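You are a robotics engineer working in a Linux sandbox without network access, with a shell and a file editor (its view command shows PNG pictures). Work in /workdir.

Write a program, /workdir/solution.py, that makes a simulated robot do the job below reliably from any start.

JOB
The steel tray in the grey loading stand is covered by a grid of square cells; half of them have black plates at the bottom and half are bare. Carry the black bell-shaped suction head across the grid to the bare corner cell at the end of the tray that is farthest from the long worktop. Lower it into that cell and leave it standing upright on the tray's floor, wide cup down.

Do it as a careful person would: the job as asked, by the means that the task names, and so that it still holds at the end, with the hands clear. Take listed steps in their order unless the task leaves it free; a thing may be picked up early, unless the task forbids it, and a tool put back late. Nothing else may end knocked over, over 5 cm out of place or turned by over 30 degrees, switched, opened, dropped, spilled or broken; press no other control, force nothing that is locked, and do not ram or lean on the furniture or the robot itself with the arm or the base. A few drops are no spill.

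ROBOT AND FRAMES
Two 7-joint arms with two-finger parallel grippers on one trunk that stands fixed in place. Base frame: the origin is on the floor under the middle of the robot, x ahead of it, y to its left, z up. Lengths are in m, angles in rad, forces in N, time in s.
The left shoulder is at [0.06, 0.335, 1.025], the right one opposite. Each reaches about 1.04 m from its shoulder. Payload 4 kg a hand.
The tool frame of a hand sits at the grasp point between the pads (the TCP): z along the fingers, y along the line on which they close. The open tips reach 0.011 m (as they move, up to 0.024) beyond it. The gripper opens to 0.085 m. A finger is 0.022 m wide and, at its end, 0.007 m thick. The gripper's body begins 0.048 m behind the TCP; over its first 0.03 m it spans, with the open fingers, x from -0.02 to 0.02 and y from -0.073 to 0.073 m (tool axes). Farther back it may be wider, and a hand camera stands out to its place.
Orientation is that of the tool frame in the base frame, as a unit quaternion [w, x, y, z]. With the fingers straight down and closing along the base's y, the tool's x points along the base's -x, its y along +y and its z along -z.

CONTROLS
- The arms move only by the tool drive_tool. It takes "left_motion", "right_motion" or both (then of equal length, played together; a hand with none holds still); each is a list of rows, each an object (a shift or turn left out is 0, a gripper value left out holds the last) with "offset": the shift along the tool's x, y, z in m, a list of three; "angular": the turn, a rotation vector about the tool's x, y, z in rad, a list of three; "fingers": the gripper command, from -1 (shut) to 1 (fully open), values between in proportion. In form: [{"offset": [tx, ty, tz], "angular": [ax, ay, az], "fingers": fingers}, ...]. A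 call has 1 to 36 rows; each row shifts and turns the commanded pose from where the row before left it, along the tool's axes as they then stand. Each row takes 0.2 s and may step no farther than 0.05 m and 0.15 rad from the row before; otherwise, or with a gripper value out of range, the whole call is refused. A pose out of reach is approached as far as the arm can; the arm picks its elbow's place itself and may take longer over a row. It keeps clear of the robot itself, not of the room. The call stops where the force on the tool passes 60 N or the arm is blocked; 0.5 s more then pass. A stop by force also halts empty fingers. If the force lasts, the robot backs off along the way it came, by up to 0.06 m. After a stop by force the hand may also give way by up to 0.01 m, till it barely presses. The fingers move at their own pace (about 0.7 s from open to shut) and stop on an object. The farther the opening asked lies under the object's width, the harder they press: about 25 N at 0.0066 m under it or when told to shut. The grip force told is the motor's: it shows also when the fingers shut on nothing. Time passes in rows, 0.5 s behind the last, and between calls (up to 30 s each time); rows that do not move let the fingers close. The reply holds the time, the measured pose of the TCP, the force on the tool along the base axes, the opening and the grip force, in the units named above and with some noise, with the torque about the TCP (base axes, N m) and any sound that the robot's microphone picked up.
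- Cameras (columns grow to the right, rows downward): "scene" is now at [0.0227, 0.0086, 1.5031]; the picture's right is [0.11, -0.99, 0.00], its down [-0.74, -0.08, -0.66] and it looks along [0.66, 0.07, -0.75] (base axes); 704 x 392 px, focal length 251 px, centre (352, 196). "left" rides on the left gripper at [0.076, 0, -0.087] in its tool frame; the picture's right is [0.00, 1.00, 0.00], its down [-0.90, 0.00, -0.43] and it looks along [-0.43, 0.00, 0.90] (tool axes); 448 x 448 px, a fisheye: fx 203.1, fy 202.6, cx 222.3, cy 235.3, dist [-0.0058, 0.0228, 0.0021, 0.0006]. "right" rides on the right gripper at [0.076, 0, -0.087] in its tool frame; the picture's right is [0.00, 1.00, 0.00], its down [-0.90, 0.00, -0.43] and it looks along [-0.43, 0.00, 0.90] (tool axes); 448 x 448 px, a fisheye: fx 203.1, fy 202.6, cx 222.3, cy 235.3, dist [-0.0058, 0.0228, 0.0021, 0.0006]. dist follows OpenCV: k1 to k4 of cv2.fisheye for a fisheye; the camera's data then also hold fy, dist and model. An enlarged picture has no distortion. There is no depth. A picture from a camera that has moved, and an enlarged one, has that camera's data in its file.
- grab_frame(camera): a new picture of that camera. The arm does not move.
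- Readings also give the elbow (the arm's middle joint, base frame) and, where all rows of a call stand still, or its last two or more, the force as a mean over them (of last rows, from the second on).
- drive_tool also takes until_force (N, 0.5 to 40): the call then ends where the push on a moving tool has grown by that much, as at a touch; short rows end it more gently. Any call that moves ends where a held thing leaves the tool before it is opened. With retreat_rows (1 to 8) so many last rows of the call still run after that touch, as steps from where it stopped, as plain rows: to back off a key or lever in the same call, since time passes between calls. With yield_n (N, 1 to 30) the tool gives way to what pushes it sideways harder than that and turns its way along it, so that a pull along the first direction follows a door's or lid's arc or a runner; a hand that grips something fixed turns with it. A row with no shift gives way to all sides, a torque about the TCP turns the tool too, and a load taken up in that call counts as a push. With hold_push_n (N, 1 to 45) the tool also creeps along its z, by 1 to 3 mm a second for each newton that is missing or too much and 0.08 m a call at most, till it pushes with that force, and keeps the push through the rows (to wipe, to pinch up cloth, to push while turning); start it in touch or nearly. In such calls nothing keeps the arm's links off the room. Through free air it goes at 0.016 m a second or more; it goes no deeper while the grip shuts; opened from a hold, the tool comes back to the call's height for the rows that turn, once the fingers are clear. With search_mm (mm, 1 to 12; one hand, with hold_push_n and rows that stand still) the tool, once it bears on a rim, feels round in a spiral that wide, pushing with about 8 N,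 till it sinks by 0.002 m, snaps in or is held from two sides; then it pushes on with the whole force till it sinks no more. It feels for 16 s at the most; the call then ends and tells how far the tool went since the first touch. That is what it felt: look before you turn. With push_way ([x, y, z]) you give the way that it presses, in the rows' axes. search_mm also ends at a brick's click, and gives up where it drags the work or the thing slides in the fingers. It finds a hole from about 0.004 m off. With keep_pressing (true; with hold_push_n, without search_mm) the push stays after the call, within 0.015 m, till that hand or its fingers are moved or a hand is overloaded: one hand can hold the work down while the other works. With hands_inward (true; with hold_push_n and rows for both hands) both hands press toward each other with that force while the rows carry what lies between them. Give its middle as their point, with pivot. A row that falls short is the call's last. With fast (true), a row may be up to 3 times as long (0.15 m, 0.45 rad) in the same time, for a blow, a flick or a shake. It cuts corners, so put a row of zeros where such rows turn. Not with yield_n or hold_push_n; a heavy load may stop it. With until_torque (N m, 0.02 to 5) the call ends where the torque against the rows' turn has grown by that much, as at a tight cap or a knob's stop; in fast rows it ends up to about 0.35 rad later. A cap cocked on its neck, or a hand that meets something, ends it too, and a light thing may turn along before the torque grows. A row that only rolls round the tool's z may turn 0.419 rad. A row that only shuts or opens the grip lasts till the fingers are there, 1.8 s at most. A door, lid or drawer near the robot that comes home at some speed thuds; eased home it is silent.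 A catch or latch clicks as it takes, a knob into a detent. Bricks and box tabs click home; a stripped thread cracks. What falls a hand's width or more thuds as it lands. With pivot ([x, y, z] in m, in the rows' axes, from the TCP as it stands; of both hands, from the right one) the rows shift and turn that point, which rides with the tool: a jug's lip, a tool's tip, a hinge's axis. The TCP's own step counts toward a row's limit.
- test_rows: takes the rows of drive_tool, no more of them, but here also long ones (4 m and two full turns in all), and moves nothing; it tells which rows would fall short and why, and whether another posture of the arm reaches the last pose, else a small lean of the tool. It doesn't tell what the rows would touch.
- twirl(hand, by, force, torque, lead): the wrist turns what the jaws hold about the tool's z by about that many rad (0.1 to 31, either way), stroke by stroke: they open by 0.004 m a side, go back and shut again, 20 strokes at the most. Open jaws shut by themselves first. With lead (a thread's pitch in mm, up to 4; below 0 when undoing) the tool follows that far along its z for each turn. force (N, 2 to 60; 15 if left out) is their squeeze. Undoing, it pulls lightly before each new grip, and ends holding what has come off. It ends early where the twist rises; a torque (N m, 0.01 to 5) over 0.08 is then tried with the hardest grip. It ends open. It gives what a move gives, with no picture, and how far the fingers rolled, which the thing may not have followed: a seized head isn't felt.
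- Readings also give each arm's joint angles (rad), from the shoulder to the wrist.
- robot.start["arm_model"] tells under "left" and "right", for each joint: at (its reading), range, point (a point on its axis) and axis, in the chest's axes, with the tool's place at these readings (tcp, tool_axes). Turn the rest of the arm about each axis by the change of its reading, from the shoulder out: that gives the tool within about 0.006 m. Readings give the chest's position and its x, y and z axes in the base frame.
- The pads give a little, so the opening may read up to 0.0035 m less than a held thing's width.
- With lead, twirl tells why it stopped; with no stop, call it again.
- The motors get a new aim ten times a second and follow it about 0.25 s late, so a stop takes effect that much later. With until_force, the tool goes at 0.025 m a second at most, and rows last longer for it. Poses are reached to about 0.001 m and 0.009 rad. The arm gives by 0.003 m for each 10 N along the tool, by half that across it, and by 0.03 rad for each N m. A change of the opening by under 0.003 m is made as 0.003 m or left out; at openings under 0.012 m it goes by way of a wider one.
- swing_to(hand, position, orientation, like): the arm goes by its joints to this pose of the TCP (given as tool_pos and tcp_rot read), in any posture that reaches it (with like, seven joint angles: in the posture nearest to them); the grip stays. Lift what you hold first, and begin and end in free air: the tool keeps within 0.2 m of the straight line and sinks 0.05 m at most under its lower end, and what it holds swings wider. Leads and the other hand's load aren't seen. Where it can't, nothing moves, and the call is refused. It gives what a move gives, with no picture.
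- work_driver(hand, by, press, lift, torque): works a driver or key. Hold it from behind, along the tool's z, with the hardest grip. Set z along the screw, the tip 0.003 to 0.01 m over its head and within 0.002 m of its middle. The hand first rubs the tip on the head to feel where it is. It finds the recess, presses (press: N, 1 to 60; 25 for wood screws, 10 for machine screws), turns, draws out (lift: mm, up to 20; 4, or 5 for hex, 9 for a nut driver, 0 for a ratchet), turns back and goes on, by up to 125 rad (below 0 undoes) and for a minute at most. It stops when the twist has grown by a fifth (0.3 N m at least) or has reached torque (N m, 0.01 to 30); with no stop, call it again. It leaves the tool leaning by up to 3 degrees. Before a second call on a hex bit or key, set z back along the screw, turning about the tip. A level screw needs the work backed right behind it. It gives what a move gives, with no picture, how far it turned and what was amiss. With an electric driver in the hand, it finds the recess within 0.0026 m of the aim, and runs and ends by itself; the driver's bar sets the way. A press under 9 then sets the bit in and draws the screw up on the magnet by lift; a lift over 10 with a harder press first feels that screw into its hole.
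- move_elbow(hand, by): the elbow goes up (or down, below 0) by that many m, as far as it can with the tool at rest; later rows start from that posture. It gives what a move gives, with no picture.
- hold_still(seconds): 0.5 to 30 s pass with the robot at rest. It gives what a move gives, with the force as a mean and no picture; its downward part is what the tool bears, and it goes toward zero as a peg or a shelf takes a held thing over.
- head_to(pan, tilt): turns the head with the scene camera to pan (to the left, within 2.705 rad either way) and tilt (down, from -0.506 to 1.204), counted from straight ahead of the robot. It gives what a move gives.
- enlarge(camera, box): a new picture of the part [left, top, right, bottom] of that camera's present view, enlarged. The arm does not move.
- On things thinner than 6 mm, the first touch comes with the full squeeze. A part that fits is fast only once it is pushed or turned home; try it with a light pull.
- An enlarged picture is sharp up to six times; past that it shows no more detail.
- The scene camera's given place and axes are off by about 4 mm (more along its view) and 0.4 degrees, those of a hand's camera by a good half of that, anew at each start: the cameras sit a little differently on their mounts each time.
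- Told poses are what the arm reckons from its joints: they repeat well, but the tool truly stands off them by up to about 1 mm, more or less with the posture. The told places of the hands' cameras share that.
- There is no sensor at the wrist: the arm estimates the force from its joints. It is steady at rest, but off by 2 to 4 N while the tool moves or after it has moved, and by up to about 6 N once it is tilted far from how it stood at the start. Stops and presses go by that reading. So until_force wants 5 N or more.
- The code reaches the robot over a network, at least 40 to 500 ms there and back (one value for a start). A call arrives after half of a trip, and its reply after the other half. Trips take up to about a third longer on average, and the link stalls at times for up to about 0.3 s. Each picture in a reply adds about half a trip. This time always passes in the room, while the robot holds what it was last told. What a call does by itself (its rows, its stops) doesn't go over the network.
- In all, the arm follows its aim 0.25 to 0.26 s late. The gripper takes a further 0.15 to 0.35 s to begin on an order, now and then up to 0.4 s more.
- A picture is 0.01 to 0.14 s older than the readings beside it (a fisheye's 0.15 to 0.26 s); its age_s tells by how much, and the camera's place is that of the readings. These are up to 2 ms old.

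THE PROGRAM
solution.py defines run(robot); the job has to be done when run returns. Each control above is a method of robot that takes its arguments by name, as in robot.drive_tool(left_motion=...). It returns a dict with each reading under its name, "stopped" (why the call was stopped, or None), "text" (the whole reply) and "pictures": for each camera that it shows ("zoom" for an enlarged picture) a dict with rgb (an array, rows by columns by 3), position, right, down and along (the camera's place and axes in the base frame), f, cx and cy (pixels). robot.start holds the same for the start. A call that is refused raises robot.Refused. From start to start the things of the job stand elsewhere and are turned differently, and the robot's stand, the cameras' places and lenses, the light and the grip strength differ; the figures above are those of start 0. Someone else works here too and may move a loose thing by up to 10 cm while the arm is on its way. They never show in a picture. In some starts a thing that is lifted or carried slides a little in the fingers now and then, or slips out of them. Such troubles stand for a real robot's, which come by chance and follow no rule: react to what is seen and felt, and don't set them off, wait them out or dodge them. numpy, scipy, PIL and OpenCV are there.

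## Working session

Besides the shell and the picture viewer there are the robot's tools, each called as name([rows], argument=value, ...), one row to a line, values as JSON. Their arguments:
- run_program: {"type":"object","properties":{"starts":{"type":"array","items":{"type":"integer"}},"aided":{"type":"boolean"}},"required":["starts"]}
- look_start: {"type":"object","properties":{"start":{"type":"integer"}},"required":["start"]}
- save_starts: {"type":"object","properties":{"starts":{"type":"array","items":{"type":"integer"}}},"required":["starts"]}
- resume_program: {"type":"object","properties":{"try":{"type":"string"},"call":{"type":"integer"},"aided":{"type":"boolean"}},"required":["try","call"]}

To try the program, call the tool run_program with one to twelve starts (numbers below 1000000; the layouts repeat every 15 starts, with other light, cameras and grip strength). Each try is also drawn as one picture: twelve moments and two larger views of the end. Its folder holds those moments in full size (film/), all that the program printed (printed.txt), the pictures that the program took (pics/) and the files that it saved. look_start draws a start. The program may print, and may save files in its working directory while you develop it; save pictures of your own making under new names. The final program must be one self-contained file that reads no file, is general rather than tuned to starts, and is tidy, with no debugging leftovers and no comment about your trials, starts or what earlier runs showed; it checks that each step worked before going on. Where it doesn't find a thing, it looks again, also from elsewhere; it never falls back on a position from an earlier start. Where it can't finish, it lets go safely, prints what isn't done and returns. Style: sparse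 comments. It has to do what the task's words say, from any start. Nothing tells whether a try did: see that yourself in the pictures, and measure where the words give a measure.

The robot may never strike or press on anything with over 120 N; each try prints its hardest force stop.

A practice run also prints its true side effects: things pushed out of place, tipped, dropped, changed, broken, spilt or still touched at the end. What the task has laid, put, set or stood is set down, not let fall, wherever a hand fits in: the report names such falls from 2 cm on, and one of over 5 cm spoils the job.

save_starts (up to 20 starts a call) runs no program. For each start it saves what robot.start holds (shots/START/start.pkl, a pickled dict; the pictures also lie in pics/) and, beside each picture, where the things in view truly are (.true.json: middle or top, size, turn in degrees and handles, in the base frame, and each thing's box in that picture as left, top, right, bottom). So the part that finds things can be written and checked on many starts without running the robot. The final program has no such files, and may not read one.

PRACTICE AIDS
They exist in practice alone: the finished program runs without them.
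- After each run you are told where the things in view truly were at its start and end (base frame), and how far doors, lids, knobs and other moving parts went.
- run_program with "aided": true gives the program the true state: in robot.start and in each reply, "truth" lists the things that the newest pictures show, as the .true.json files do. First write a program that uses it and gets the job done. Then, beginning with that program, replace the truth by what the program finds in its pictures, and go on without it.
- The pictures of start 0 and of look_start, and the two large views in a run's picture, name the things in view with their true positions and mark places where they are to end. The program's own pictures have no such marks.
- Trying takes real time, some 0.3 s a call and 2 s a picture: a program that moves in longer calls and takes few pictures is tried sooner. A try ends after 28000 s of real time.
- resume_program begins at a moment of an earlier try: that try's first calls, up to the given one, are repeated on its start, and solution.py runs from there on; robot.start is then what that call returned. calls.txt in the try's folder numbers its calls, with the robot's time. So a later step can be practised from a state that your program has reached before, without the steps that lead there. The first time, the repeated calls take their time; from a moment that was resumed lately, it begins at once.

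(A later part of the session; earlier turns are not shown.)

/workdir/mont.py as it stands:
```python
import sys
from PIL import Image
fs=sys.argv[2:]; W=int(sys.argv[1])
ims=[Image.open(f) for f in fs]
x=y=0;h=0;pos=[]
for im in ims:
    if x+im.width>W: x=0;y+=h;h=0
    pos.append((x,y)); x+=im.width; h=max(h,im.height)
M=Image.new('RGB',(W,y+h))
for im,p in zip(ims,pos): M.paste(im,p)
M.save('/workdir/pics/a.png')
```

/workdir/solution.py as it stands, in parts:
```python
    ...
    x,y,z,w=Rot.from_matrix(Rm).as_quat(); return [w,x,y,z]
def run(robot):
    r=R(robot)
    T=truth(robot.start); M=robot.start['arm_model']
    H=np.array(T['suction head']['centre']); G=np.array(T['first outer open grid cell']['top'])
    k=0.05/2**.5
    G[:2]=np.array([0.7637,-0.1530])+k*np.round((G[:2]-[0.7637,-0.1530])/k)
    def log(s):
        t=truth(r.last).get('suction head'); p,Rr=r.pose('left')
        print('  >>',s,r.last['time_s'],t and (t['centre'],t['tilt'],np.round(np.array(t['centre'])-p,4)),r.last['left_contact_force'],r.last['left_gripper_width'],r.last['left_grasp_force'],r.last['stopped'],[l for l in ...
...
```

run_program(starts=[0,1,2,3,4,5], aided=true)

```text
start 0: the program crashed; ended at 13 s after 3 calls; force stops 0; side effects: none; picture: runs/004_start0/film.png
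truly, at the start (base frame, m): suction head middle [0.677, 0.285, 0.89], turned 73.0 degrees; first outer open grid cell top [0.764, -0.153, 0.795], turned 135.0 degrees; loading stand middle [0.782, 0.001, 0.43], turned 135.0 degrees; disc deburrer plug middle [0.321, 0.467, 0.912], turned 135.0 degrees; black nest plate middle [0.697, 0.009, 0.8], turned 135.0 degrees; disc deburrer cord middle [0.357, 0.524, 0.896]
truly, at the end (base frame, m): suction head middle [0.677, 0.285, 0.89], turned 73.0 degrees; first outer open grid cell top [0.764, -0.153, 0.795], turned 135.0 degrees; loading stand middle [0.782, 0.001, 0.43], turned 135.0 degrees; vent button middle [0.677, 0.285, 0.922], slid to -0.0 (shut 0.0, open 0.003); square cover plate middle [0.704, 0.537, 0.871], turned 136.0 degrees; black nest plate middle [0.837, 0.148, 0.8], turned 135.0 degrees; steel cell grid middle [0.813, 0.033, 0.817], turned 135.0 degrees; sliding carrier plate middle [0.832, 0.045, 0.826], slid to 0.0 (shut 0.0, open 0.24); black nest plate middle [0.697, 0.009, 0.8], turned 135.0 degrees; steel parts tray middle [0.814, 0.034, 0.812], turned 135.0 degrees; square cover plate middle [0.629, 0.61, 0.871], turned 131.0 degrees; disc deburrer plug middle [0.321, 0.467, 0.912], turned 135.0 degrees; disc deburrer cord middle [0.357, 0.524, 0.896]; machined bush middle [0.49, 0.642, 0.902], turned 135.0 degrees; machined bush middle [0.537, 0.689, 0.902], turned 135.0 degrees
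truly, parts that move: sliding carrier plate slides from 0 (shut) to 240 (open) mm: 0 at the start, 0 to 0 on the way, 0 at the end; vent button slides from 0 (shut) to 3 (open) mm: -0 at the start, -0 to -0 on the way, -0 at the end
move right [ 0.4  -0.45  1.12] -> [0.3995, -0.4512, 1.1201] None [-0.9, -0.7, 0.1] 0.0852 [-1.325, 0.389, -1.426, 1.475, 0.384, 1.606, 3.063] []
Traceback (most recent call last):
  File "solution.py", line 68, in run
    r.last=robot.grab_frame(camera='left'); log('above')
                                            ~~~^^^^^^^^^
  File "solution.py", line 58, in log
    t=truth(r.last).get('suction head'); p,Rr=r.pose('left')
                                              ~~~~~~^^^^^^^^
  File "solution.py", line 7, in pose
    def pose(s,h): return np.array(s.last[h+'_tool_pos']),rot_of(s.last[h+'_tcp_rot'])
                                   ~~~~~~^^^^^^^^^^^^^^^
KeyError: 'left_tool_pos'

start 1: the program crashed; ended at 15 s after 3 calls; force stops 0; side effects: none; picture: runs/004_start1/film.png
truly, at the start (base frame, m): suction head middle [0.742, 0.293, 0.89], turned -102.0 degrees; first outer open grid cell top [0.764, -0.224, 0.795], turned 135.0 degrees; loading stand middle [0.782, -0.07, 0.43], turned 135.0 degrees; disc deburrer plug middle [0.321, 0.396, 0.912], turned 135.0 degrees; disc deburrer cord middle [0.357, 0.453, 0.896]; abrasive disc middle [0.245, 0.528, 0.961], turned to 0.0 degrees (shut 0.0, open 360.0); machined bush middle [0.49, 0.571, 0.902], turned 135.0 degrees; finished part carrier middle [0.467, 0.594, 0.876], turned 135.0 degrees; red-ringed short bush middle [0.444, 0.617, 0.902], turned 135.0 degrees
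truly, at the end (base frame, m): suction head middle [0.742, 0.293, 0.89], turned -102.0 degrees; first outer open grid cell top [0.764, -0.224, 0.795], turned 135.0 degrees; loading stand middle [0.782, -0.07, 0.43], turned 135.0 degrees; vent button middle [0.742, 0.293, 0.922], slid to -0.0 (shut 0.0, open 0.003); square cover plate middle [0.806, 0.502, 0.871], turned 136.0 degrees; square cover plate middle [0.73, 0.575, 0.871], turned 131.0 degrees; black nest plate middle [0.837, 0.078, 0.8], turned 135.0 degrees; sliding carrier plate middle [0.832, -0.025, 0.826], slid to 0.0 (shut 0.0, open 0.24); steel cell grid middle [0.813, -0.038, 0.817], turned 135.0 degrees; machined bush middle [0.49, 0.571, 0.902], turned 135.0 degrees; steel parts tray middle [0.814, -0.037, 0.812], turned 135.0 degrees; machined bush middle [0.537, 0.619, 0.902], turned 135.0 degrees; black nest plate middle [0.697, -0.062, 0.8], turned 135.0 degrees; finished part carrier middle [0.467, 0.594, 0.876], turned 135.0 degrees; disc deburrer cord middle [0.357, 0.453, 0.896]; disc deburrer plug middle [0.321, 0.396, 0.912], turned 135.0 degrees
truly, parts that move: abrasive disc turns from 0 (shut) to 360 (open) degrees: 0 at the start, 0 to 0 on the way, 0 at the end; sliding carrier plate slides from 0 (shut) to 240 (open) mm: 0 at the start, 0 to 0 on the way, 0 at the end; vent button slides from 0 (shut) to 3 (open) mm: -0 at the start, -0 to -0 on the way, -0 at the end
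move right [ 0.4  -0.45  1.12] -> [0.3999, -0.4493, 1.1201] None [-0.9, 0.6, -0.1] 0.0853 [-1.272, 0.67, -1.801, 1.477, 0.667, 1.787, 2.721] []
Traceback (most recent call last):
  File "solution.py", line 68, in run
    r.last=robot.grab_frame(camera='left'); log('above')
                                            ~~~^^^^^^^^^
  File "solution.py", line 58, in log
    t=truth(r.last).get('suction head'); p,Rr=r.pose('left')
                                              ~~~~~~^^^^^^^^
  File "solution.py", line 7, in pose
    def pose(s,h): return np.array(s.last[h+'_tool_pos']),rot_of(s.last[h+'_tcp_rot'])
                                   ~~~~~~^^^^^^^^^^^^^^^
KeyError: 'left_tool_pos'

start 2: the program crashed; ended at 16 s after 3 calls; force stops 0; side effects: none; picture: runs/004_start2/film.png
truly, at the start (base frame, m): suction head middle [0.513, 0.197, 0.89], turned 61.0 degrees; first outer open grid cell top [0.693, -0.153, 0.795], turned 135.0 degrees; loading stand middle [0.711, 0.001, 0.43], turned 135.0 degrees; vent button middle [0.513, 0.197, 0.922], slid to -0.0 (shut 0.0, open 0.003); black nest plate middle [0.626, 0.009, 0.8], turned 135.0 degrees; disc deburrer plug middle [0.25, 0.467, 0.912], turned 135.0 degrees
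truly, at the end (base frame, m): suction head middle [0.513, 0.197, 0.89], turned 61.0 degrees; first outer open grid cell top [0.693, -0.153, 0.795], turned 135.0 degrees; loading stand middle [0.711, 0.001, 0.43], turned 135.0 degrees; vent button middle [0.513, 0.197, 0.922], slid to -0.0 (shut 0.0, open 0.003); black nest plate middle [0.626, 0.009, 0.8], turned 135.0 degrees; steel cell grid middle [0.742, 0.033, 0.817], turned 135.0 degrees; black nest plate middle [0.766, 0.148, 0.8], turned 135.0 degrees; sliding carrier plate middle [0.761, 0.045, 0.826], slid to 0.0 (shut 0.0, open 0.24); steel parts tray middle [0.743, 0.034, 0.812], turned 135.0 degrees; disc deburrer plug middle [0.25, 0.467, 0.912], turned 135.0 degrees; square cover plate middle [0.624, 0.547, 0.871], turned 136.0 degrees; disc deburrer cord middle [0.286, 0.524, 0.896]; square cover plate middle [0.549, 0.619, 0.871], turned 131.0 degrees
truly, parts that move: vent button slides from 0 (shut) to 3 (open) mm: -0 at the start, -0 to -0 on the way, -0 at the end; sliding carrier plate slides from 0 (shut) to 240 (open) mm: 0 at the start, 0 to 0 on the way, 0 at the end
move right [ 0.4  -0.45  1.12] -> [0.4003, -0.4502, 1.1207] None [1.4, 0.3, 0.0] 0.0853 [-1.328, 0.393, -1.435, 1.475, 0.384, 1.604, 3.063] []
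Traceback (most recent call last):
  File "solution.py", line 68, in run
    r.last=robot.grab_frame(camera='left'); log('above')
                                            ~~~^^^^^^^^^
  File "solution.py", line 58, in log
    t=truth(r.last).get('suction head'); p,Rr=r.pose('left')
                                              ~~~~~~^^^^^^^^
  File "solution.py", line 7, in pose
    def pose(s,h): return np.array(s.last[h+'_tool_pos']),rot_of(s.last[h+'_tcp_rot'])
                                   ~~~~~~^^^^^^^^^^^^^^^
KeyError: 'left_tool_pos'

start 3: the program crashed; ended at 20 s after 3 calls; force stops 0; side effects: none; picture: runs/004_start3/film.png
truly, at the start (base frame, m): suction head middle [0.518, 0.16, 0.89], turned -33.0 degrees; first outer open grid cell top [0.693, -0.153, 0.795], turned 135.0 degrees; loading stand middle [0.711, 0.001, 0.43], turned 135.0 degrees; disc deburrer plug middle [0.25, 0.467, 0.912], turned 135.0 degrees
truly, at the end (base frame, m): suction head middle [0.518, 0.16, 0.89], turned -33.0 degrees; first outer open grid cell top [0.693, -0.153, 0.795], turned 135.0 degrees; loading stand middle [0.711, 0.001, 0.43], turned 135.0 degrees; vent button middle [0.518, 0.16, 0.922], slid to -0.0 (shut 0.0, open 0.003); black nest plate middle [0.626, 0.009, 0.8], turned 135.0 degrees; steel cell grid middle [0.742, 0.033, 0.817], turned 135.0 degrees; black nest plate middle [0.766, 0.148, 0.8], turned 135.0 degrees; sliding carrier plate middle [0.761, 0.045, 0.826], slid to 0.0 (shut 0.0, open 0.24); steel parts tray middle [0.743, 0.034, 0.812], turned 135.0 degrees; square cover plate middle [0.691, 0.48, 0.871], turned 136.0 degrees; disc deburrer plug middle [0.25, 0.467, 0.912], turned 135.0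 degrees; square cover plate middle [0.615, 0.553, 0.871], turned 131.0 degrees; disc deburrer cord middle [0.286, 0.524, 0.896]
truly, parts that move: sliding carrier plate slides from 0 (shut) to 240 (open) mm: 0 at the start, 0 to 0 on the way, 0 at the end; vent button slides from 0 (shut) to 3 (open) mm: -0 at the start, -0 to -0 on the way, -0 at the end
move right [ 0.4  -0.45  1.12] -> [0.4003, -0.4489, 1.1199] None [-1.4, -0.2, -0.7] 0.0851 [-1.309, 0.569, -1.681, 1.477, 0.572, 1.709, 2.836] []
Traceback (most recent call last):
  File "solution.py", line 68, in run
    r.last=robot.grab_frame(camera='left'); log('above')
                                            ~~~^^^^^^^^^
  File "solution.py", line 58, in log
    t=truth(r.last).get('suction head'); p,Rr=r.pose('left')
                                              ~~~~~~^^^^^^^^
  File "solution.py", line 7, in pose
    def pose(s,h): return np.array(s.last[h+'_tool_pos']),rot_of(s.last[h+'_tcp_rot'])
                                   ~~~~~~^^^^^^^^^^^^^^^
KeyError: 'left_tool_pos'

start 4: the program crashed; ended at 15 s after 3 calls; force stops 0; side effects: none; picture: runs/004_start4/film.png
truly, at the start (base frame, m): suction head middle [0.542, 0.149, 0.89], turned -89.0 degrees; first outer open grid cell top [0.764, -0.153, 0.795], turned 135.0 degrees; loading stand middle [0.782, 0.001, 0.43], turned 135.0 degrees; vent button middle [0.542, 0.149, 0.922], slid to -0.0 (shut 0.0, open 0.003); disc deburrer plug middle [0.321, 0.467, 0.912], turned 135.0 degrees; disc deburrer cord middle [0.357, 0.524, 0.896]
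truly, at the end (base frame, m): suction head middle [0.542, 0.149, 0.89], turned -89.0 degrees; first outer open grid cell top [0.764, -0.153, 0.795], turned 135.0 degrees; loading stand middle [0.782, 0.001, 0.43], turned 135.0 degrees; vent button middle [0.542, 0.149, 0.922], slid to -0.0 (shut 0.0, open 0.003); black nest plate middle [0.697, 0.009, 0.8], turned 135.0 degrees; steel cell grid middle [0.813, 0.033, 0.817], turned 135.0 degrees; steel parts tray middle [0.814, 0.034, 0.812], turned 135.0 degrees; sliding carrier plate middle [0.832, 0.045, 0.826], slid to 0.0 (shut 0.0, open 0.24); black nest plate middle [0.837, 0.148, 0.8], turned 135.0 degrees; disc deburrer plug middle [0.321, 0.467, 0.912], turned 135.0 degrees; disc deburrer cord middle [0.357, 0.524, 0.896]
truly, parts that move: vent button slides from 0 (shut) to 3 (open) mm: -0 at the start, -0 to -0 on the way, -0 at the end; sliding carrier plate slides from 0 (shut) to 240 (open) mm: 0 at the start, 0 to 0 on the way, 0 at the end
move right [ 0.4  -0.45  1.12] -> [0.4001, -0.4497, 1.12] None [-1.2, 0.6, -0.7] 0.0851 [-1.33, 0.389, -1.435, 1.478, 0.384, 1.6, 3.061] []
Traceback (most recent call last):
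  File "solution.py", line 68, in run
    r.last=robot.grab_frame(camera='left'); log('above')
                                            ~~~^^^^^^^^^
  File "solution.py", line 58, in log
    t=truth(r.last).get('suction head'); p,Rr=r.pose('left')
                                              ~~~~~~^^^^^^^^
  File "solution.py", line 7, in pose
    def pose(s,h): return np.array(s.last[h+'_tool_pos']),rot_of(s.last[h+'_tcp_rot'])
                                   ~~~~~~^^^^^^^^^^^^^^^
KeyError: 'left_tool_pos'

start 5: the program crashed; ended at 13 s after 3 calls; force stops 0; side effects: none; picture: runs/004_start5/film.png
truly, at the start (base frame, m): suction head middle [0.742, 0.366, 0.89], turned -16.0 degrees; first outer open grid cell top [0.764, -0.153, 0.795], turned 135.0 degrees; loading stand middle [0.782, 0.001, 0.43], turned 135.0 degrees; disc deburrer plug middle [0.321, 0.467, 0.912], turned 135.0 degrees; disc deburrer cord middle [0.357, 0.524, 0.896]; abrasive disc middle [0.245, 0.599, 0.961], turned to 0.0 degrees (shut 0.0, open 360.0); machined bush middle [0.49, 0.642, 0.902], turned 135.0 degrees; square cover plate middle [0.697, 0.544, 0.871], turned 136.0 degrees; square cover plate middle [0.622, 0.617, 0.871], turned 131.0 degrees; finished part carrier middle [0.467, 0.665, 0.876], turned 135.0 degrees; red-ringed short bush middle [0.444, 0.688, 0.902], turned 135.0 degrees; machined bush middle [0.537, 0.689, 0.902], turned 135.0 degrees
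truly, at the end (base frame, m): suction head middle [0.742, 0.366, 0.89], turned -16.0 degrees; first outer open grid cell top [0.764, -0.153, 0.795], turned 135.0 degrees; loading stand middle [0.782, 0.001, 0.43], turned 135.0 degrees; vent button middle [0.742, 0.366, 0.922], slid to -0.0 (shut 0.0, open 0.003); square cover plate middle [0.697, 0.544, 0.871], turned 136.0 degrees; square cover plate middle [0.622, 0.617, 0.871], turned 131.0 degrees; black nest plate middle [0.837, 0.148, 0.8], turned 135.0 degrees; sliding carrier plate middle [0.832, 0.045, 0.826], slid to 0.0 (shut 0.0, open 0.24); steel cell grid middle [0.813, 0.033, 0.817], turned 135.0 degrees; machined bush middle [0.49, 0.642, 0.902], turned 135.0 degrees; machined bush middle [0.537, 0.689, 0.902], turned 135.0 degrees; steel parts tray middle [0.814, 0.034, 0.812], turned 135.0 degrees; black nest plate middle [0.697, 0.009, 0.8], turned 135.0 degrees; finished part carrier middle [0.467, 0.665, 0.876], turned 135.0 degrees; disc deburrer cord middle [0.357, 0.524, 0.896]; disc deburrer plug middle [0.321, 0.467, 0.912], turned 135.0 degrees
truly, parts that move: abrasive disc turns from 0 (shut) to 360 (open) degrees: 0 at the start, 0 to 0 on the way, 0 at the end; sliding carrier plate slides from 0 (shut) to 240 (open) mm: 0 at the start, 0 to 0 on the way, 0 at the end; vent button slides from 0 (shut) to 3 (open) mm: -0 at the start, -0 to -0 on the way, -0 at the end
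move right [ 0.4  -0.45  1.12] -> [0.4009, -0.4506, 1.1196] None [-1.8, 1.8, 2.8] 0.0853 [-1.323, 0.394, -1.428, 1.473, 0.384, 1.604, 3.063] []
Traceback (most recent call last):
  File "solution.py", line 68, in run
    r.last=robot.grab_frame(camera='left'); log('above')
                                            ~~~^^^^^^^^^
  File "solution.py", line 58, in log
    t=truth(r.last).get('suction head'); p,Rr=r.pose('left')
                                              ~~~~~~^^^^^^^^
  File "solution.py", line 7, in pose
    def pose(s,h): return np.array(s.last[h+'_tool_pos']),rot_of(s.last[h+'_tcp_rot'])
                                   ~~~~~~^^^^^^^^^^^^^^^
KeyError: 'left_tool_pos'
```

```bash
cd /workdir; sed -i "s/r.last=robot.grab_frame(camera='left')/r.last={**r.last,**robot.grab_frame(camera='left')}/" solution.py
```

```text
(no output)
```

run_program(starts=[1], aided=true)

```text
start 1: the program ran to its end; ended at 40 s after 20 calls; force stops 0; side effects: none; picture: runs/005_start1/film.png
truly, at the start (base frame, m): suction head middle [0.742, 0.293, 0.89], turned -102.0 degrees; first outer open grid cell top [0.764, -0.224, 0.795], turned 135.0 degrees; loading stand middle [0.782, -0.07, 0.43], turned 135.0 degrees; disc deburrer plug middle [0.321, 0.396, 0.912], turned 135.0 degrees; disc deburrer cord middle [0.357, 0.453, 0.896]; abrasive disc middle [0.245, 0.528, 0.961], turned to 0.0 degrees (shut 0.0, open 360.0); machined bush middle [0.49, 0.571, 0.902], turned 135.0 degrees; finished part carrier middle [0.467, 0.594, 0.876], turned 135.0 degrees; red-ringed short bush middle [0.444, 0.617, 0.902], turned 135.0 degrees
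truly, at the end (base frame, m): suction head middle [0.763, -0.223, 0.825], turned -143.0 degrees; first outer open grid cell top [0.764, -0.224, 0.795], turned 135.0 degrees; loading stand middle [0.782, -0.07, 0.43], turned 135.0 degrees; vent button middle [0.763, -0.223, 0.858], slid to -0.0 (shut 0.0, open 0.003); steel cell grid middle [0.813, -0.038, 0.817], turned 135.0 degrees; black nest plate middle [0.697, -0.062, 0.8], turned 135.0 degrees; steel parts tray middle [0.814, -0.037, 0.812], turned 135.0 degrees; sliding carrier plate middle [0.832, -0.025, 0.826], slid to 0.0 (shut 0.0, open 0.24); black nest plate middle [0.837, 0.078, 0.8], turned 135.0 degrees; aluminium blank middle [1.149, -0.283, 0.903], turned 135.0 degrees; aluminium blank middle [1.197, -0.235, 0.903], turned 135.0 degrees
truly, parts that move: abrasive disc turns from 0 (shut) to 360 (open) degrees: 0 at the start, 0 to 0 on the way, 0 at the end; sliding carrier plate slides from 0 (shut) to 240 (open) mm: 0 at the start, 0 to 0 on the way, 0 at the end; vent button slides from 0 (shut) to 3 (open) mm: -0 at the start, -0 to -0 on the way, -0 at the end
move right [ 0.4  -0.45  1.12] -> [0.4, -0.4503, 1.1195] None [-1.1, 0.3, 0.0] 0.0853 [-1.274, 0.674, -1.799, 1.477, 0.668, 1.785, 2.723] []
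  >> above 14.1 ([0.742, 0.293, 0.89], 0, array([ 0.006 , -0.0007, -0.1195])) [-0.8, -0.7, -1.4] 0.0853 0.0 None []
  >> near 15.5 ([0.742, 0.293, 0.89], 0, array([ 0.0053,  0.0006, -0.0798])) [0.8, 1.3, -1.3] 0.0853 0.0 None []
  >> at 16.6 ([0.742, 0.293, 0.89], 0, array([ 0.0052, -0.001 , -0.0392])) [-0.2, 0.2, -1.7] 0.0853 0.1 None []
  >> shut 18.8 ([0.743, 0.294, 0.89], 0, array([ 0.0058, -0.0002, -0.0393])) [-0.2, 0.7, -1.5] 0.0564 38.2 None []
  >> lift 19.9 ([0.742, 0.293, 0.894], 1, array([ 0.0056,  0.0002, -0.0388])) [1.1, 0.4, -2.4] 0.0564 38.7 None []
  >> lift 20.8 ([0.742, 0.294, 0.911], 0, array([ 0.0056,  0.    , -0.0394])) [0.1, 1.0, -2.6] 0.0564 38.2 None []
  >> carry 22.5 ([0.747, 0.164, 0.909], 0, array([ 0.0049, -0.0007, -0.0396])) [2.0, 0.8, -2.8] 0.0564 38.3 None []
  >> carry 25.0 ([0.753, 0.036, 0.912], 0, array([ 0.0045, -0.0017, -0.0392])) [0.0, 0.6, -3.3] 0.0564 38.5 None []
  >> carry 26.7 ([0.759, -0.094, 0.909], 0, array([ 0.0044, -0.0027, -0.0393])) [-0.3, 0.2, -2.1] 0.0564 38.3 None []
  >> carry 29.1 ([0.763, -0.225, 0.909], 0, array([ 0.0046, -0.0036, -0.0398])) [0.4, 0.3, -2.4] 0.0564 38.6 None []
  >> over 30.4 ([0.764, -0.222, 0.875], 0, array([ 0.0036, -0.0029, -0.0396])) [-1.1, -1.1, -2.1] 0.0564 38.6 None []
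  >> over 31.3 ([0.764, -0.224, 0.875], 0, array([ 0.004 , -0.0033, -0.0397])) [-0.8, -0.3, -2.7] 0.0564 38.5 None []
[0.76, -0.2207, 0.9147] [ 0.75981091 -0.21982159  0.8645    ]
  >> in 35.9 ([0.763, -0.223, 0.825], 0, array([ 0.0038, -0.0037, -0.0396])) [-1.1, 0.8, 2.1] 0.0564 38.8 None []
[0.7592, -0.2193, 0.8646]
  >> open 37.2 ([0.763, -0.223, 0.825], 0, array([ 0.004 , -0.0038, -0.0373])) [-0.6, 0.2, -0.6] 0.0685 0.1 None []
  >> up 39.2 ([0.763, -0.223, 0.825], 0, array([ 0.003 , -0.0033, -0.119 ])) [0.1, 0.2, -1.9] 0.0685 0.1 None []
```

View /workdir/runs/005_start1/film.png

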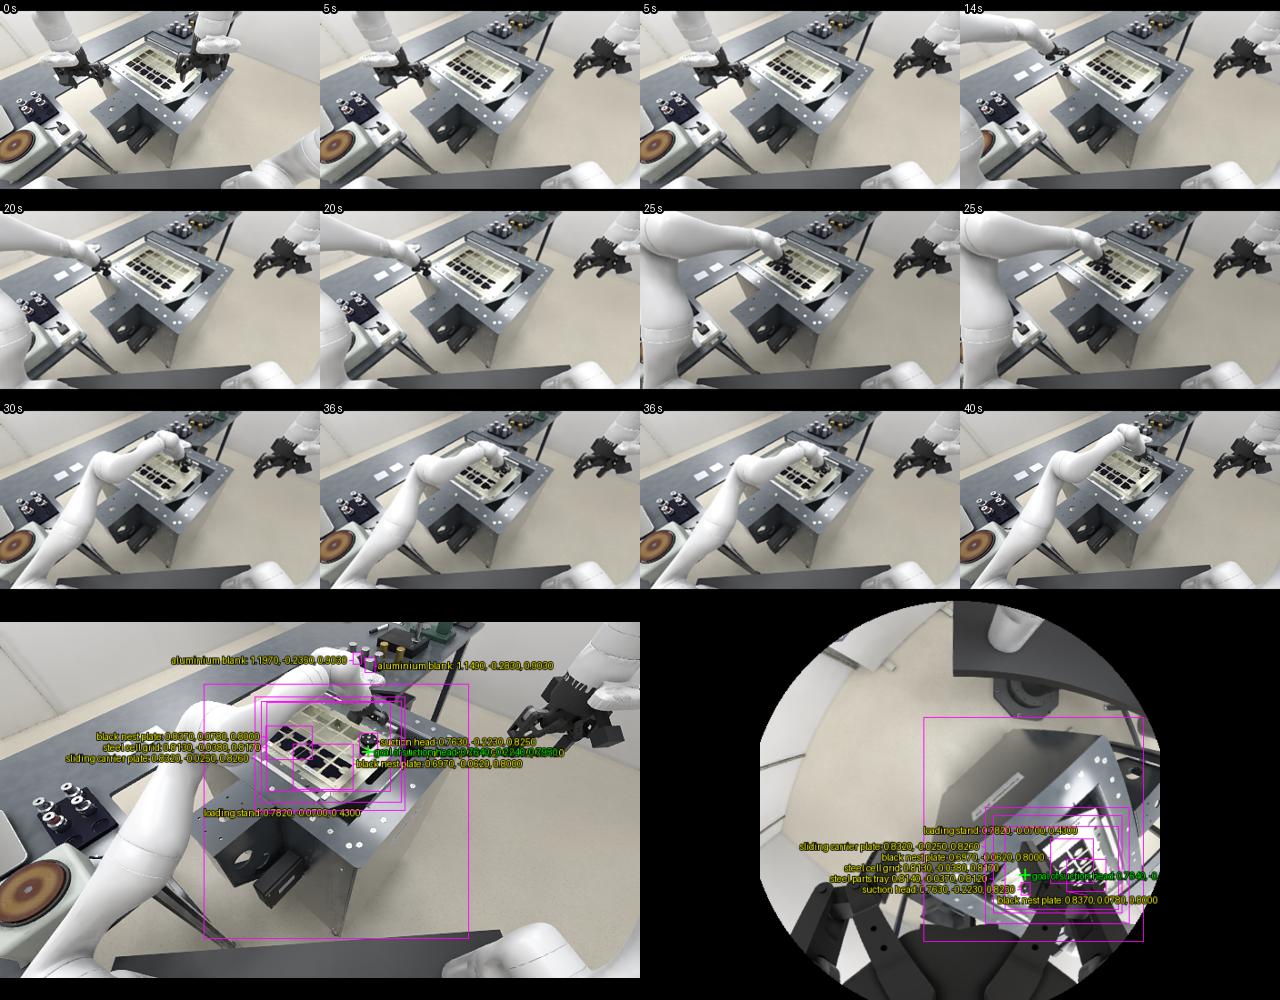

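```bash
cd /workdir/runs/005_start1; python3 /workdir/mont.py 896 $(ls pics/*left.png | tail -4)
```

```text
(no output)
```

View /workdir/pics/a.png

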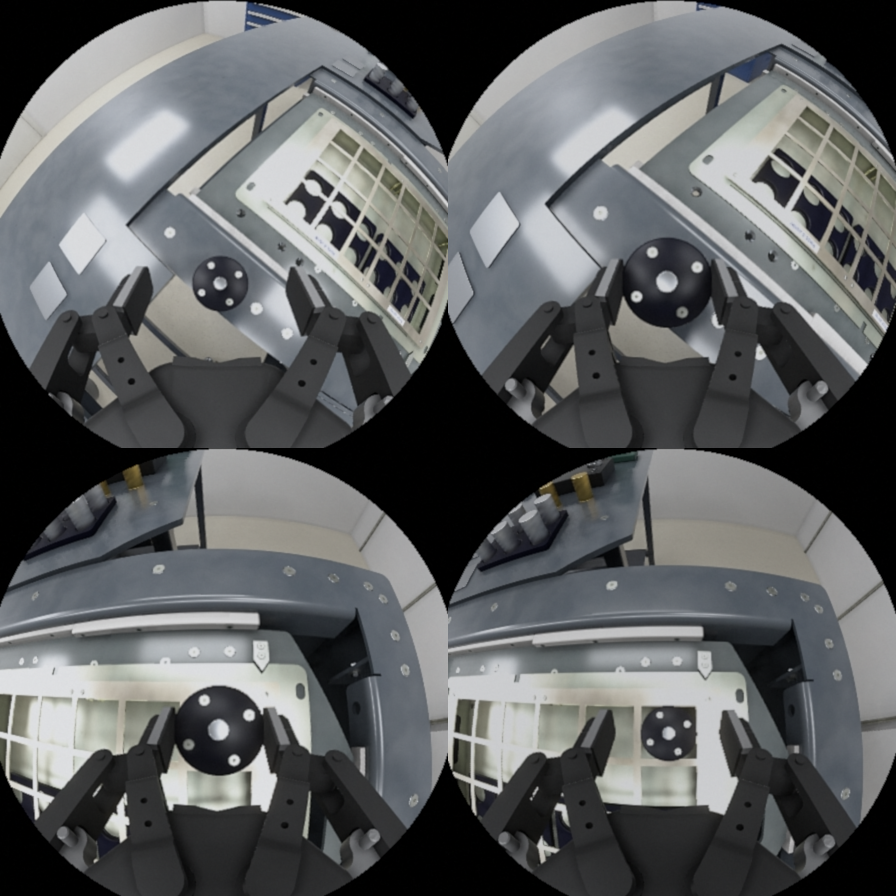

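```bash
cd /workdir; sed -i "s/^def run(robot):/def run(robot):\n    import sys; sys.stdout=open('log.txt','w',buffering=1)/" solution.py
```

```text
(no output)
```

run_program(starts=[0,2,3,4,5,6,7,8,9,10,11,14], aided=true)

```text
start 0: the program ran to its end; ended at 41 s after 20 calls; force stops 0; side effects: none; picture: runs/006_start0/film.png
truly, at the start (base frame, m): suction head middle [0.677, 0.285, 0.89], turned 73.0 degrees; first outer open grid cell top [0.764, -0.153, 0.795], turned 135.0 degrees; loading stand middle [0.782, 0.001, 0.43], turned 135.0 degrees; disc deburrer plug middle [0.321, 0.467, 0.912], turned 135.0 degrees; black nest plate middle [0.697, 0.009, 0.8], turned 135.0 degrees; disc deburrer cord middle [0.357, 0.524, 0.896]
truly, at the end (base frame, m): suction head middle [0.674, 0.287, 0.89], turned 73.0 degrees; first outer open grid cell top [0.764, -0.153, 0.795], turned 135.0 degrees; loading stand middle [0.782, 0.001, 0.43], turned 135.0 degrees; steel cell grid middle [0.813, 0.033, 0.817], turned 135.0 degrees; black nest plate middle [0.697, 0.009, 0.8], turned 135.0 degrees; steel parts tray middle [0.814, 0.034, 0.812], turned 135.0 degrees; sliding carrier plate middle [0.832, 0.045, 0.826], slid to 0.0 (shut 0.0, open 0.24); black nest plate middle [0.837, 0.148, 0.8], turned 135.0 degrees; aluminium blank middle [1.149, -0.212, 0.903], turned 135.0 degrees; aluminium blank middle [1.197, -0.164, 0.903], turned 135.0 degrees; vent button middle [0.674, 0.287, 0.922], slid to -0.0 (shut 0.0, open 0.003)
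truly, parts that move: sliding carrier plate slides from 0 (shut) to 240 (open) mm: 0 at the start, 0 to 0 on the way, 0 at the end; vent button slides from 0 (shut) to 3 (open) mm: -0 at the start, -0 to -0 on the way, -0 at the end

start 2: the program ran to its end; ended at 33 s after 20 calls; force stops 0; side effects: none; picture: runs/006_start2/film.png
truly, at the start (base frame, m): suction head middle [0.513, 0.197, 0.89], turned 61.0 degrees; first outer open grid cell top [0.693, -0.153, 0.795], turned 135.0 degrees; loading stand middle [0.711, 0.001, 0.43], turned 135.0 degrees; vent button middle [0.513, 0.197, 0.922], slid to -0.0 (shut 0.0, open 0.003); black nest plate middle [0.626, 0.009, 0.8], turned 135.0 degrees; disc deburrer plug middle [0.25, 0.467, 0.912], turned 135.0 degrees
truly, at the end (base frame, m): suction head middle [0.688, -0.158, 0.825], turned -2.0 degrees; first outer open grid cell top [0.693, -0.153, 0.795], turned 135.0 degrees; loading stand middle [0.711, 0.001, 0.43], turned 135.0 degrees; vent button middle [0.688, -0.158, 0.857], slid to -0.0 (shut 0.0, open 0.003); steel cell grid middle [0.742, 0.033, 0.817], turned 135.0 degrees; black nest plate middle [0.626, 0.009, 0.8], turned 135.0 degrees; steel parts tray middle [0.743, 0.034, 0.812], turned 135.0 degrees; sliding carrier plate middle [0.761, 0.045, 0.826], slid to 0.0 (shut 0.0, open 0.24); black nest plate middle [0.766, 0.148, 0.8], turned 135.0 degrees; aluminium blank middle [1.078, -0.212, 0.903], turned 135.0 degrees; aluminium blank middle [1.126, -0.164, 0.903], turned 135.0 degrees
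truly, parts that move: vent button slides from 0 (shut) to 3 (open) mm: -0 at the start, -0 to -0 on the way, -0 at the end; sliding carrier plate slides from 0 (shut) to 240 (open) mm: 0 at the start, 0 to 0 on the way, 0 at the end

start 3: the program ran to its end; ended at 47 s after 20 calls; force stops 0; side effects: none; picture: runs/006_start3/film.png
truly, at the start (base frame, m): suction head middle [0.518, 0.16, 0.89], turned -33.0 degrees; first outer open grid cell top [0.693, -0.153, 0.795], turned 135.0 degrees; loading stand middle [0.711, 0.001, 0.43], turned 135.0 degrees; disc deburrer plug middle [0.25, 0.467, 0.912], turned 135.0 degrees
truly, at the end (base frame, m): suction head middle [0.598, 0.03, 0.848], turned 124.0 degrees; first outer open grid cell top [0.693, -0.153, 0.795], turned 135.0 degrees; loading stand middle [0.711, 0.001, 0.43], turned 135.0 degrees; steel cell grid middle [0.741, 0.034, 0.817], turned 135.0 degrees; black nest plate middle [0.626, 0.009, 0.8], turned 135.0 degrees; steel parts tray middle [0.743, 0.034, 0.812], turned 135.0 degrees; sliding carrier plate middle [0.761, 0.045, 0.826], slid to 0.0 (shut 0.0, open 0.24); black nest plate middle [0.766, 0.148, 0.8], turned 135.0 degrees; aluminium blank middle [1.078, -0.212, 0.903], turned 135.0 degrees; aluminium blank middle [1.126, -0.164, 0.903], turned 135.0 degrees
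truly, parts that move: sliding carrier plate slides from 0 (shut) to 240 (open) mm: 0 at the start, 0 to 0 on the way, 0 at the end; vent button slides from 0 (shut) to 3 (open) mm: -0 at the start, -0 to -0 on the way, -0 at the end

start 4: the program ran to its end; ended at 36 s after 20 calls; force stops 0; side effects: none; picture: runs/006_start4/film.png
truly, at the start (base frame, m): suction head middle [0.542, 0.149, 0.89], turned -89.0 degrees; first outer open grid cell top [0.764, -0.153, 0.795], turned 135.0 degrees; loading stand middle [0.782, 0.001, 0.43], turned 135.0 degrees; vent button middle [0.542, 0.149, 0.922], slid to -0.0 (shut 0.0, open 0.003); disc deburrer plug middle [0.321, 0.467, 0.912], turned 135.0 degrees; disc deburrer cord middle [0.357, 0.524, 0.896]
truly, at the end (base frame, m): suction head middle [0.763, -0.156, 0.825], turned -149.0 degrees; first outer open grid cell top [0.764, -0.153, 0.795], turned 135.0 degrees; loading stand middle [0.782, 0.001, 0.43], turned 135.0 degrees; vent button middle [0.763, -0.156, 0.858], slid to -0.0 (shut 0.0, open 0.003); steel cell grid middle [0.813, 0.033, 0.817], turned 135.0 degrees; black nest plate middle [0.697, 0.009, 0.8], turned 135.0 degrees; steel parts tray middle [0.814, 0.034, 0.812], turned 135.0 degrees; sliding carrier plate middle [0.832, 0.045, 0.826], slid to 0.0 (shut 0.0, open 0.24); black nest plate middle [0.837, 0.148, 0.8], turned 135.0 degrees; aluminium blank middle [1.149, -0.212, 0.903], turned 135.0 degrees; aluminium blank middle [1.197, -0.164, 0.903], turned 135.0 degrees
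truly, parts that move: vent button slides from 0 (shut) to 3 (open) mm: -0 at the start, -0 to -0 on the way, -0 at the end; sliding carrier plate slides from 0 (shut) to 240 (open) mm: 0 at the start, 0 to 0 on the way, 0 at the end

start 5: the program ran to its end; ended at 41 s after 20 calls; force stops 0; side effects: none; picture: runs/006_start5/film.png
truly, at the start (base frame, m): suction head middle [0.742, 0.366, 0.89], turned -16.0 degrees; first outer open grid cell top [0.764, -0.153, 0.795], turned 135.0 degrees; loading stand middle [0.782, 0.001, 0.43], turned 135.0 degrees; disc deburrer plug middle [0.321, 0.467, 0.912], turned 135.0 degrees; disc deburrer cord middle [0.357, 0.524, 0.896]; abrasive disc middle [0.245, 0.599, 0.961], turned to 0.0 degrees (shut 0.0, open 360.0); machined bush middle [0.49, 0.642, 0.902], turned 135.0 degrees; square cover plate middle [0.697, 0.544, 0.871], turned 136.0 degrees; square cover plate middle [0.622, 0.617, 0.871], turned 131.0 degrees; finished part carrier middle [0.467, 0.665, 0.876], turned 135.0 degrees; red-ringed short bush middle [0.444, 0.688, 0.902], turned 135.0 degrees; machined bush middle [0.537, 0.689, 0.902], turned 135.0 degrees
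truly, at the end (base frame, m): suction head middle [0.77, -0.156, 0.825], turned -45.0 degrees; first outer open grid cell top [0.764, -0.153, 0.795], turned 135.0 degrees; loading stand middle [0.782, 0.001, 0.43], turned 135.0 degrees; vent button middle [0.77, -0.156, 0.857], slid to -0.0 (shut 0.0, open 0.003); steel cell grid middle [0.813, 0.033, 0.817], turned 135.0 degrees; black nest plate middle [0.697, 0.009, 0.8], turned 135.0 degrees; steel parts tray middle [0.814, 0.034, 0.812], turned 135.0 degrees; sliding carrier plate middle [0.832, 0.045, 0.826], slid to 0.0 (shut 0.0, open 0.24); black nest plate middle [0.837, 0.148, 0.8], turned 135.0 degrees; aluminium blank middle [1.149, -0.212, 0.903], turned 135.0 degrees; aluminium blank middle [1.197, -0.164, 0.903], turned 135.0 degrees
truly, parts that move: abrasive disc turns from 0 (shut) to 360 (open) degrees: 0 at the start, 0 to 0 on the way, 0 at the end; sliding carrier plate slides from 0 (shut) to 240 (open) mm: 0 at the start, 0 to 0 on the way, 0 at the end; vent button slides from 0 (shut) to 3 (open) mm: -0 at the start, -0 to -0 on the way, -0 at the end

start 6: the program ran to its end; ended at 33 s after 20 calls; force stops 0; side effects: none; picture: runs/006_start6/film.png
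truly, at the start (base frame, m): suction head middle [0.671, 0.291, 0.89], turned 14.0 degrees; first outer open grid cell top [0.728, -0.188, 0.795], turned 135.0 degrees; loading stand middle [0.746, -0.034, 0.43], turned 135.0 degrees; vent button middle [0.671, 0.291, 0.922], slid to -0.0 (shut 0.0, open 0.003); disc deburrer plug middle [0.286, 0.431, 0.912], turned 135.0 degrees; disc deburrer cord middle [0.321, 0.489, 0.896]; black nest plate middle [0.662, -0.026, 0.8], turned 135.0 degrees
truly, at the end (base frame, m): suction head middle [0.723, -0.183, 0.825], turned -34.0 degrees; first outer open grid cell top [0.728, -0.188, 0.795], turned 135.0 degrees; loading stand middle [0.746, -0.034, 0.43], turned 135.0 degrees; vent button middle [0.723, -0.183, 0.857], slid to -0.0 (shut 0.0, open 0.003); steel cell grid middle [0.777, -0.003, 0.817], turned 135.0 degrees; black nest plate middle [0.662, -0.026, 0.8], turned 135.0 degrees; steel parts tray middle [0.778, -0.001, 0.812], turned 135.0 degrees; sliding carrier plate middle [0.796, 0.01, 0.826], slid to 0.0 (shut 0.0, open 0.24); black nest plate middle [0.801, 0.113, 0.8], turned 135.0 degrees; aluminium blank middle [1.114, -0.247, 0.903], turned 135.0 degrees; aluminium blank middle [1.161, -0.2, 0.903], turned 135.0 degrees
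truly, parts that move: vent button slides from 0 (shut) to 3 (open) mm: -0 at the start, -0 to -0 on the way, -0 at the end; sliding carrier plate slides from 0 (shut) to 240 (open) mm: 0 at the start, 0 to 0 on the way, 0 at the end

start 7: the program ran to its end; ended at 34 s after 20 calls; force stops 0; side effects: none; picture: runs/006_start7/film.png
truly, at the start (base frame, m): suction head middle [0.694, 0.261, 0.89], turned -38.0 degrees; first outer open grid cell top [0.728, -0.188, 0.795], turned 135.0 degrees; loading stand middle [0.746, -0.034, 0.43], turned 135.0 degrees; disc deburrer plug middle [0.286, 0.431, 0.912], turned 135.0 degrees; disc deburrer cord middle [0.321, 0.489, 0.896]; black nest plate middle [0.662, -0.026, 0.8], turned 135.0 degrees; abrasive disc middle [0.21, 0.564, 0.961], turned to 0.0 degrees (shut 0.0, open 360.0)
truly, at the end (base frame, m): suction head middle [0.733, 0.201, 0.862], turned -6.0 degrees; first outer open grid cell top [0.728, -0.188, 0.795], turned 135.0 degrees; loading stand middle [0.746, -0.034, 0.43], turned 135.0 degrees; steel cell grid middle [0.777, -0.003, 0.817], turned 135.0 degrees; black nest plate middle [0.662, -0.026, 0.8], turned 135.0 degrees; steel parts tray middle [0.778, -0.001, 0.812], turned 135.0 degrees; sliding carrier plate middle [0.796, 0.01, 0.826], slid to 0.0 (shut 0.0, open 0.24); black nest plate middle [0.801, 0.113, 0.8], turned 135.0 degrees; aluminium blank middle [1.114, -0.247, 0.903], turned 135.0 degrees; aluminium blank middle [1.161, -0.2, 0.903], turned 135.0 degrees
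truly, parts that move: abrasive disc turns from 0 (shut) to 360 (open) degrees: 0 at the start, 0 to 0 on the way, 0 at the end; sliding carrier plate slides from 0 (shut) to 240 (open) mm: 0 at the start, 0 to 0 on the way, 0 at the end; vent button slides from 0 (shut) to 3 (open) mm: -0 at the start, -0 to -0 on the way, -0 at the end

start 8: the program ran to its end; ended at 36 s after 20 calls; force stops 0; side effects: none; picture: runs/006_start8/film.png
truly, at the start (base frame, m): suction head middle [0.424, 0.047, 0.89], turned -138.0 degrees; first outer open grid cell top [0.728, -0.188, 0.795], turned 135.0 degrees; loading stand middle [0.746, -0.034, 0.43], turned 135.0 degrees; vent button middle [0.424, 0.047, 0.922], slid to -0.0 (shut 0.0, open 0.003); black nest plate middle [0.662, -0.026, 0.8], turned 135.0 degrees; disc deburrer plug middle [0.286, 0.431, 0.912], turned 135.0 degrees; steel cell grid middle [0.777, -0.003, 0.817], turned 135.0 degrees; disc deburrer cord middle [0.321, 0.489, 0.896]; sliding carrier plate middle [0.796, 0.01, 0.826], slid to 0.0 (shut 0.0, open 0.24); steel parts tray middle [0.778, -0.001, 0.812], turned 135.0 degrees
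truly, at the end (base frame, m): suction head middle [0.426, 0.013, 0.89], turned -134.0 degrees; first outer open grid cell top [0.728, -0.188, 0.795], turned 135.0 degrees; loading stand middle [0.746, -0.034, 0.43], turned 135.0 degrees; steel cell grid middle [0.777, -0.003, 0.817], turned 135.0 degrees; black nest plate middle [0.662, -0.026, 0.8], turned 135.0 degrees; steel parts tray middle [0.778, -0.001, 0.812], turned 135.0 degrees; sliding carrier plate middle [0.796, 0.01, 0.826], slid to 0.0 (shut 0.0, open 0.24); black nest plate middle [0.801, 0.113, 0.8], turned 135.0 degrees; vent button middle [0.426, 0.013, 0.923], slid to -0.0 (shut 0.0, open 0.003); aluminium blank middle [1.114, -0.247, 0.903], turned 135.0 degrees; aluminium blank middle [1.161, -0.2, 0.903], turned 135.0 degrees
truly, parts that move: vent button slides from 0 (shut) to 3 (open) mm: -0 at the start, -0 to 2.5 on the way, -0 at the end; sliding carrier plate slides from 0 (shut) to 240 (open) mm: 0 at the start, 0 to 0 on the way, 0 at the end

start 9: the program ran to its end; ended at 33 s after 20 calls; force stops 0; side effects: suction head was dragged, not carried; picture: runs/006_start9/film.png
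truly, at the start (base frame, m): suction head middle [0.619, 0.282, 0.89], turned -78.0 degrees; first outer open grid cell top [0.728, -0.118, 0.795], turned 135.0 degrees; loading stand middle [0.746, 0.036, 0.43], turned 135.0 degrees; vent button middle [0.619, 0.282, 0.922], slid to -0.0 (shut 0.0, open 0.003); disc deburrer plug middle [0.286, 0.502, 0.912], turned 135.0 degrees; disc deburrer cord middle [0.321, 0.56, 0.896]; black nest plate middle [0.662, 0.045, 0.8], turned 135.0 degrees; abrasive disc middle [0.21, 0.634, 0.961], turned to 0.0 degrees (shut 0.0, open 360.0)
truly, at the end (base frame, m): suction head middle [0.678, 0.347, 0.89], turned -84.0 degrees; first outer open grid cell top [0.728, -0.118, 0.795], turned 135.0 degrees; loading stand middle [0.746, 0.036, 0.43], turned 135.0 degrees; steel cell grid middle [0.777, 0.068, 0.817], turned 135.0 degrees; black nest plate middle [0.662, 0.045, 0.8], turned 135.0 degrees; steel parts tray middle [0.778, 0.069, 0.812], turned 135.0 degrees; sliding carrier plate middle [0.796, 0.081, 0.826], slid to 0.0 (shut 0.0, open 0.24); black nest plate middle [0.801, 0.184, 0.8], turned 135.0 degrees; aluminium blank middle [1.114, -0.177, 0.903], turned 135.0 degrees; aluminium blank middle [1.161, -0.129, 0.903], turned 135.0 degrees
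truly, parts that move: vent button slides from 0 (shut) to 3 (open) mm: -0 at the start, -0 to -0 on the way, -0 at the end; abrasive disc turns from 0 (shut) to 360 (open) degrees: 0 at the start, 0 to 0 on the way, 0 at the end; sliding carrier plate slides from 0 (shut) to 240 (open) mm: 0 at the start, 0 to 0 on the way, 0 at the end

start 10: the program ran to its end; ended at 34 s after 20 calls; force stops 0; side effects: none; picture: runs/006_start10/film.png
truly, at the start (base frame, m): suction head middle [0.703, 0.284, 0.89], turned -96.0 degrees; first outer open grid cell top [0.728, -0.188, 0.795], turned 135.0 degrees; loading stand middle [0.746, -0.034, 0.43], turned 135.0 degrees; abrasive disc middle [0.21, 0.564, 0.961], turned to 0.0 degrees (shut 0.0, open 360.0); disc deburrer cord middle [0.321, 0.489, 0.896]; disc deburrer plug middle [0.286, 0.431, 0.912], turned 135.0 degrees; red-ringed short bush middle [0.408, 0.652, 0.902], turned 135.0 degrees; machined bush middle [0.454, 0.606, 0.902], turned 135.0 degrees; finished part carrier middle [0.431, 0.629, 0.876], turned 135.0 degrees; machined bush middle [0.456, 0.7, 0.902], turned 135.0 degrees; machined bush middle [0.502, 0.654, 0.902], turned 135.0 degrees; parts scale middle [0.339, 0.82, 0.879], turned 135.0 degrees; reject bin middle [0.057, 0.778, 0.915], turned 135.0 degrees; parts scale tare button middle [0.361, 0.92, 0.889], slid to -0.0 (shut 0.0, open 0.002); lid middle [0.219, 0.955, 0.933], turned 135.0 degrees; sample tin middle [0.219, 0.955, 0.9], turned 135.0 degrees
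truly, at the end (base frame, m): suction head middle [0.726, -0.188, 0.825], turned -135.0 degrees; first outer open grid cell top [0.728, -0.188, 0.795], turned 135.0 degrees; loading stand middle [0.746, -0.034, 0.43], turned 135.0 degrees; vent button middle [0.726, -0.188, 0.857], slid to -0.0 (shut 0.0, open 0.003); steel cell grid middle [0.777, -0.003, 0.817], turned 135.0 degrees; black nest plate middle [0.662, -0.026, 0.8], turned 135.0 degrees; steel parts tray middle [0.778, -0.001, 0.812], turned 135.0 degrees; sliding carrier plate middle [0.796, 0.01, 0.826], slid to 0.0 (shut 0.0, open 0.24); black nest plate middle [0.801, 0.113, 0.8], turned 135.0 degrees; aluminium blank middle [1.114, -0.247, 0.903], turned 135.0 degrees; aluminium blank middle [1.161, -0.2, 0.903], turned 135.0 degrees
truly, parts that move: abrasive disc turns from 0 (shut) to 360 (open) degrees: 0 at the start, 0 to 0 on the way, 0 at the end; parts scale tare button slides from 0 (shut) to 2 (open) mm: -0 at the start, -0 to -0 on the way, -0 at the end; sliding carrier plate slides from 0 (shut) to 240 (open) mm: 0 at the start, 0 to 0 on the way, 0 at the end; vent button slides from 0 (shut) to 3 (open) mm: -0 at the start, -0 to -0 on the way, -0 at the end

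start 11: the program ran to its end; ended at 36 s after 20 calls; force stops 0; side effects: none; picture: runs/006_start11/film.png
truly, at the start (base frame, m): suction head middle [0.653, 0.157, 0.89], turned -160.0 degrees; first outer open grid cell top [0.764, -0.224, 0.795], turned 135.0 degrees; loading stand middle [0.782, -0.07, 0.43], turned 135.0 degrees; disc deburrer plug middle [0.321, 0.396, 0.912], turned 135.0 degrees; disc deburrer cord middle [0.357, 0.453, 0.896]; abrasive disc middle [0.245, 0.528, 0.961], turned to 0.0 degrees (shut 0.0, open 360.0); machined bush middle [0.49, 0.571, 0.902], turned 135.0 degrees
truly, at the end (base frame, m): suction head middle [0.765, -0.225, 0.825], turned 172.0 degrees; first outer open grid cell top [0.764, -0.224, 0.795], turned 135.0 degrees; loading stand middle [0.782, -0.07, 0.43], turned 135.0 degrees; vent button middle [0.765, -0.225, 0.857], slid to -0.0 (shut 0.0, open 0.003); steel cell grid middle [0.812, -0.038, 0.817], turned 135.0 degrees; black nest plate middle [0.697, -0.062, 0.8], turned 135.0 degrees; steel parts tray middle [0.814, -0.037, 0.812], turned 135.0 degrees; sliding carrier plate middle [0.832, -0.025, 0.826], slid to 0.0 (shut 0.0, open 0.24); black nest plate middle [0.837, 0.078, 0.8], turned 135.0 degrees; aluminium blank middle [1.149, -0.283, 0.903], turned 135.0 degrees; aluminium blank middle [1.197, -0.235, 0.903], turned 135.0 degrees
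truly, parts that move: abrasive disc turns from 0 (shut) to 360 (open) degrees: 0 at the start, 0 to 0 on the way, 0 at the end; sliding carrier plate slides from 0 (shut) to 240 (open) mm: 0 at the start, 0 to 0 on the way, 0 at the end; vent button slides from 0 (shut) to 3 (open) mm: -0 at the start, -0 to -0 on the way, -0 at the end

start 14: the program ran to its end; ended at 42 s after 20 calls; force stops 0; side effects: suction head was dragged, not carried; picture: runs/006_start14/film.png
truly, at the start (base frame, m): suction head middle [0.466, 0.117, 0.89], turned -32.0 degrees; first outer open grid cell top [0.693, -0.153, 0.795], turned 135.0 degrees; loading stand middle [0.711, 0.001, 0.43], turned 135.0 degrees; disc deburrer plug middle [0.25, 0.467, 0.912], turned 135.0 degrees
truly, at the end (base frame, m): suction head middle [0.421, 0.088, 0.89], turned -33.0 degrees; first outer open grid cell top [0.693, -0.153, 0.795], turned 135.0 degrees; loading stand middle [0.711, 0.001, 0.43], turned 135.0 degrees; steel cell grid middle [0.742, 0.033, 0.817], turned 135.0 degrees; black nest plate middle [0.626, 0.009, 0.8], turned 135.0 degrees; steel parts tray middle [0.743, 0.034, 0.812], turned 135.0 degrees; sliding carrier plate middle [0.761, 0.045, 0.826], slid to 0.0 (shut 0.0, open 0.24); black nest plate middle [0.766, 0.148, 0.8], turned 135.0 degrees; vent button middle [0.421, 0.088, 0.922], slid to -0.0 (shut 0.0, open 0.003); aluminium blank middle [1.078, -0.212, 0.903], turned 135.0 degrees; aluminium blank middle [1.126, -0.164, 0.903], turned 135.0 degrees
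truly, parts that move: sliding carrier plate slides from 0 (shut) to 240 (open) mm: 0 at the start, 0 to 0 on the way, 0 at the end; vent button slides from 0 (shut) to 3 (open) mm: -0 at the start, -0 to -0 on the way, -0 at the end
```

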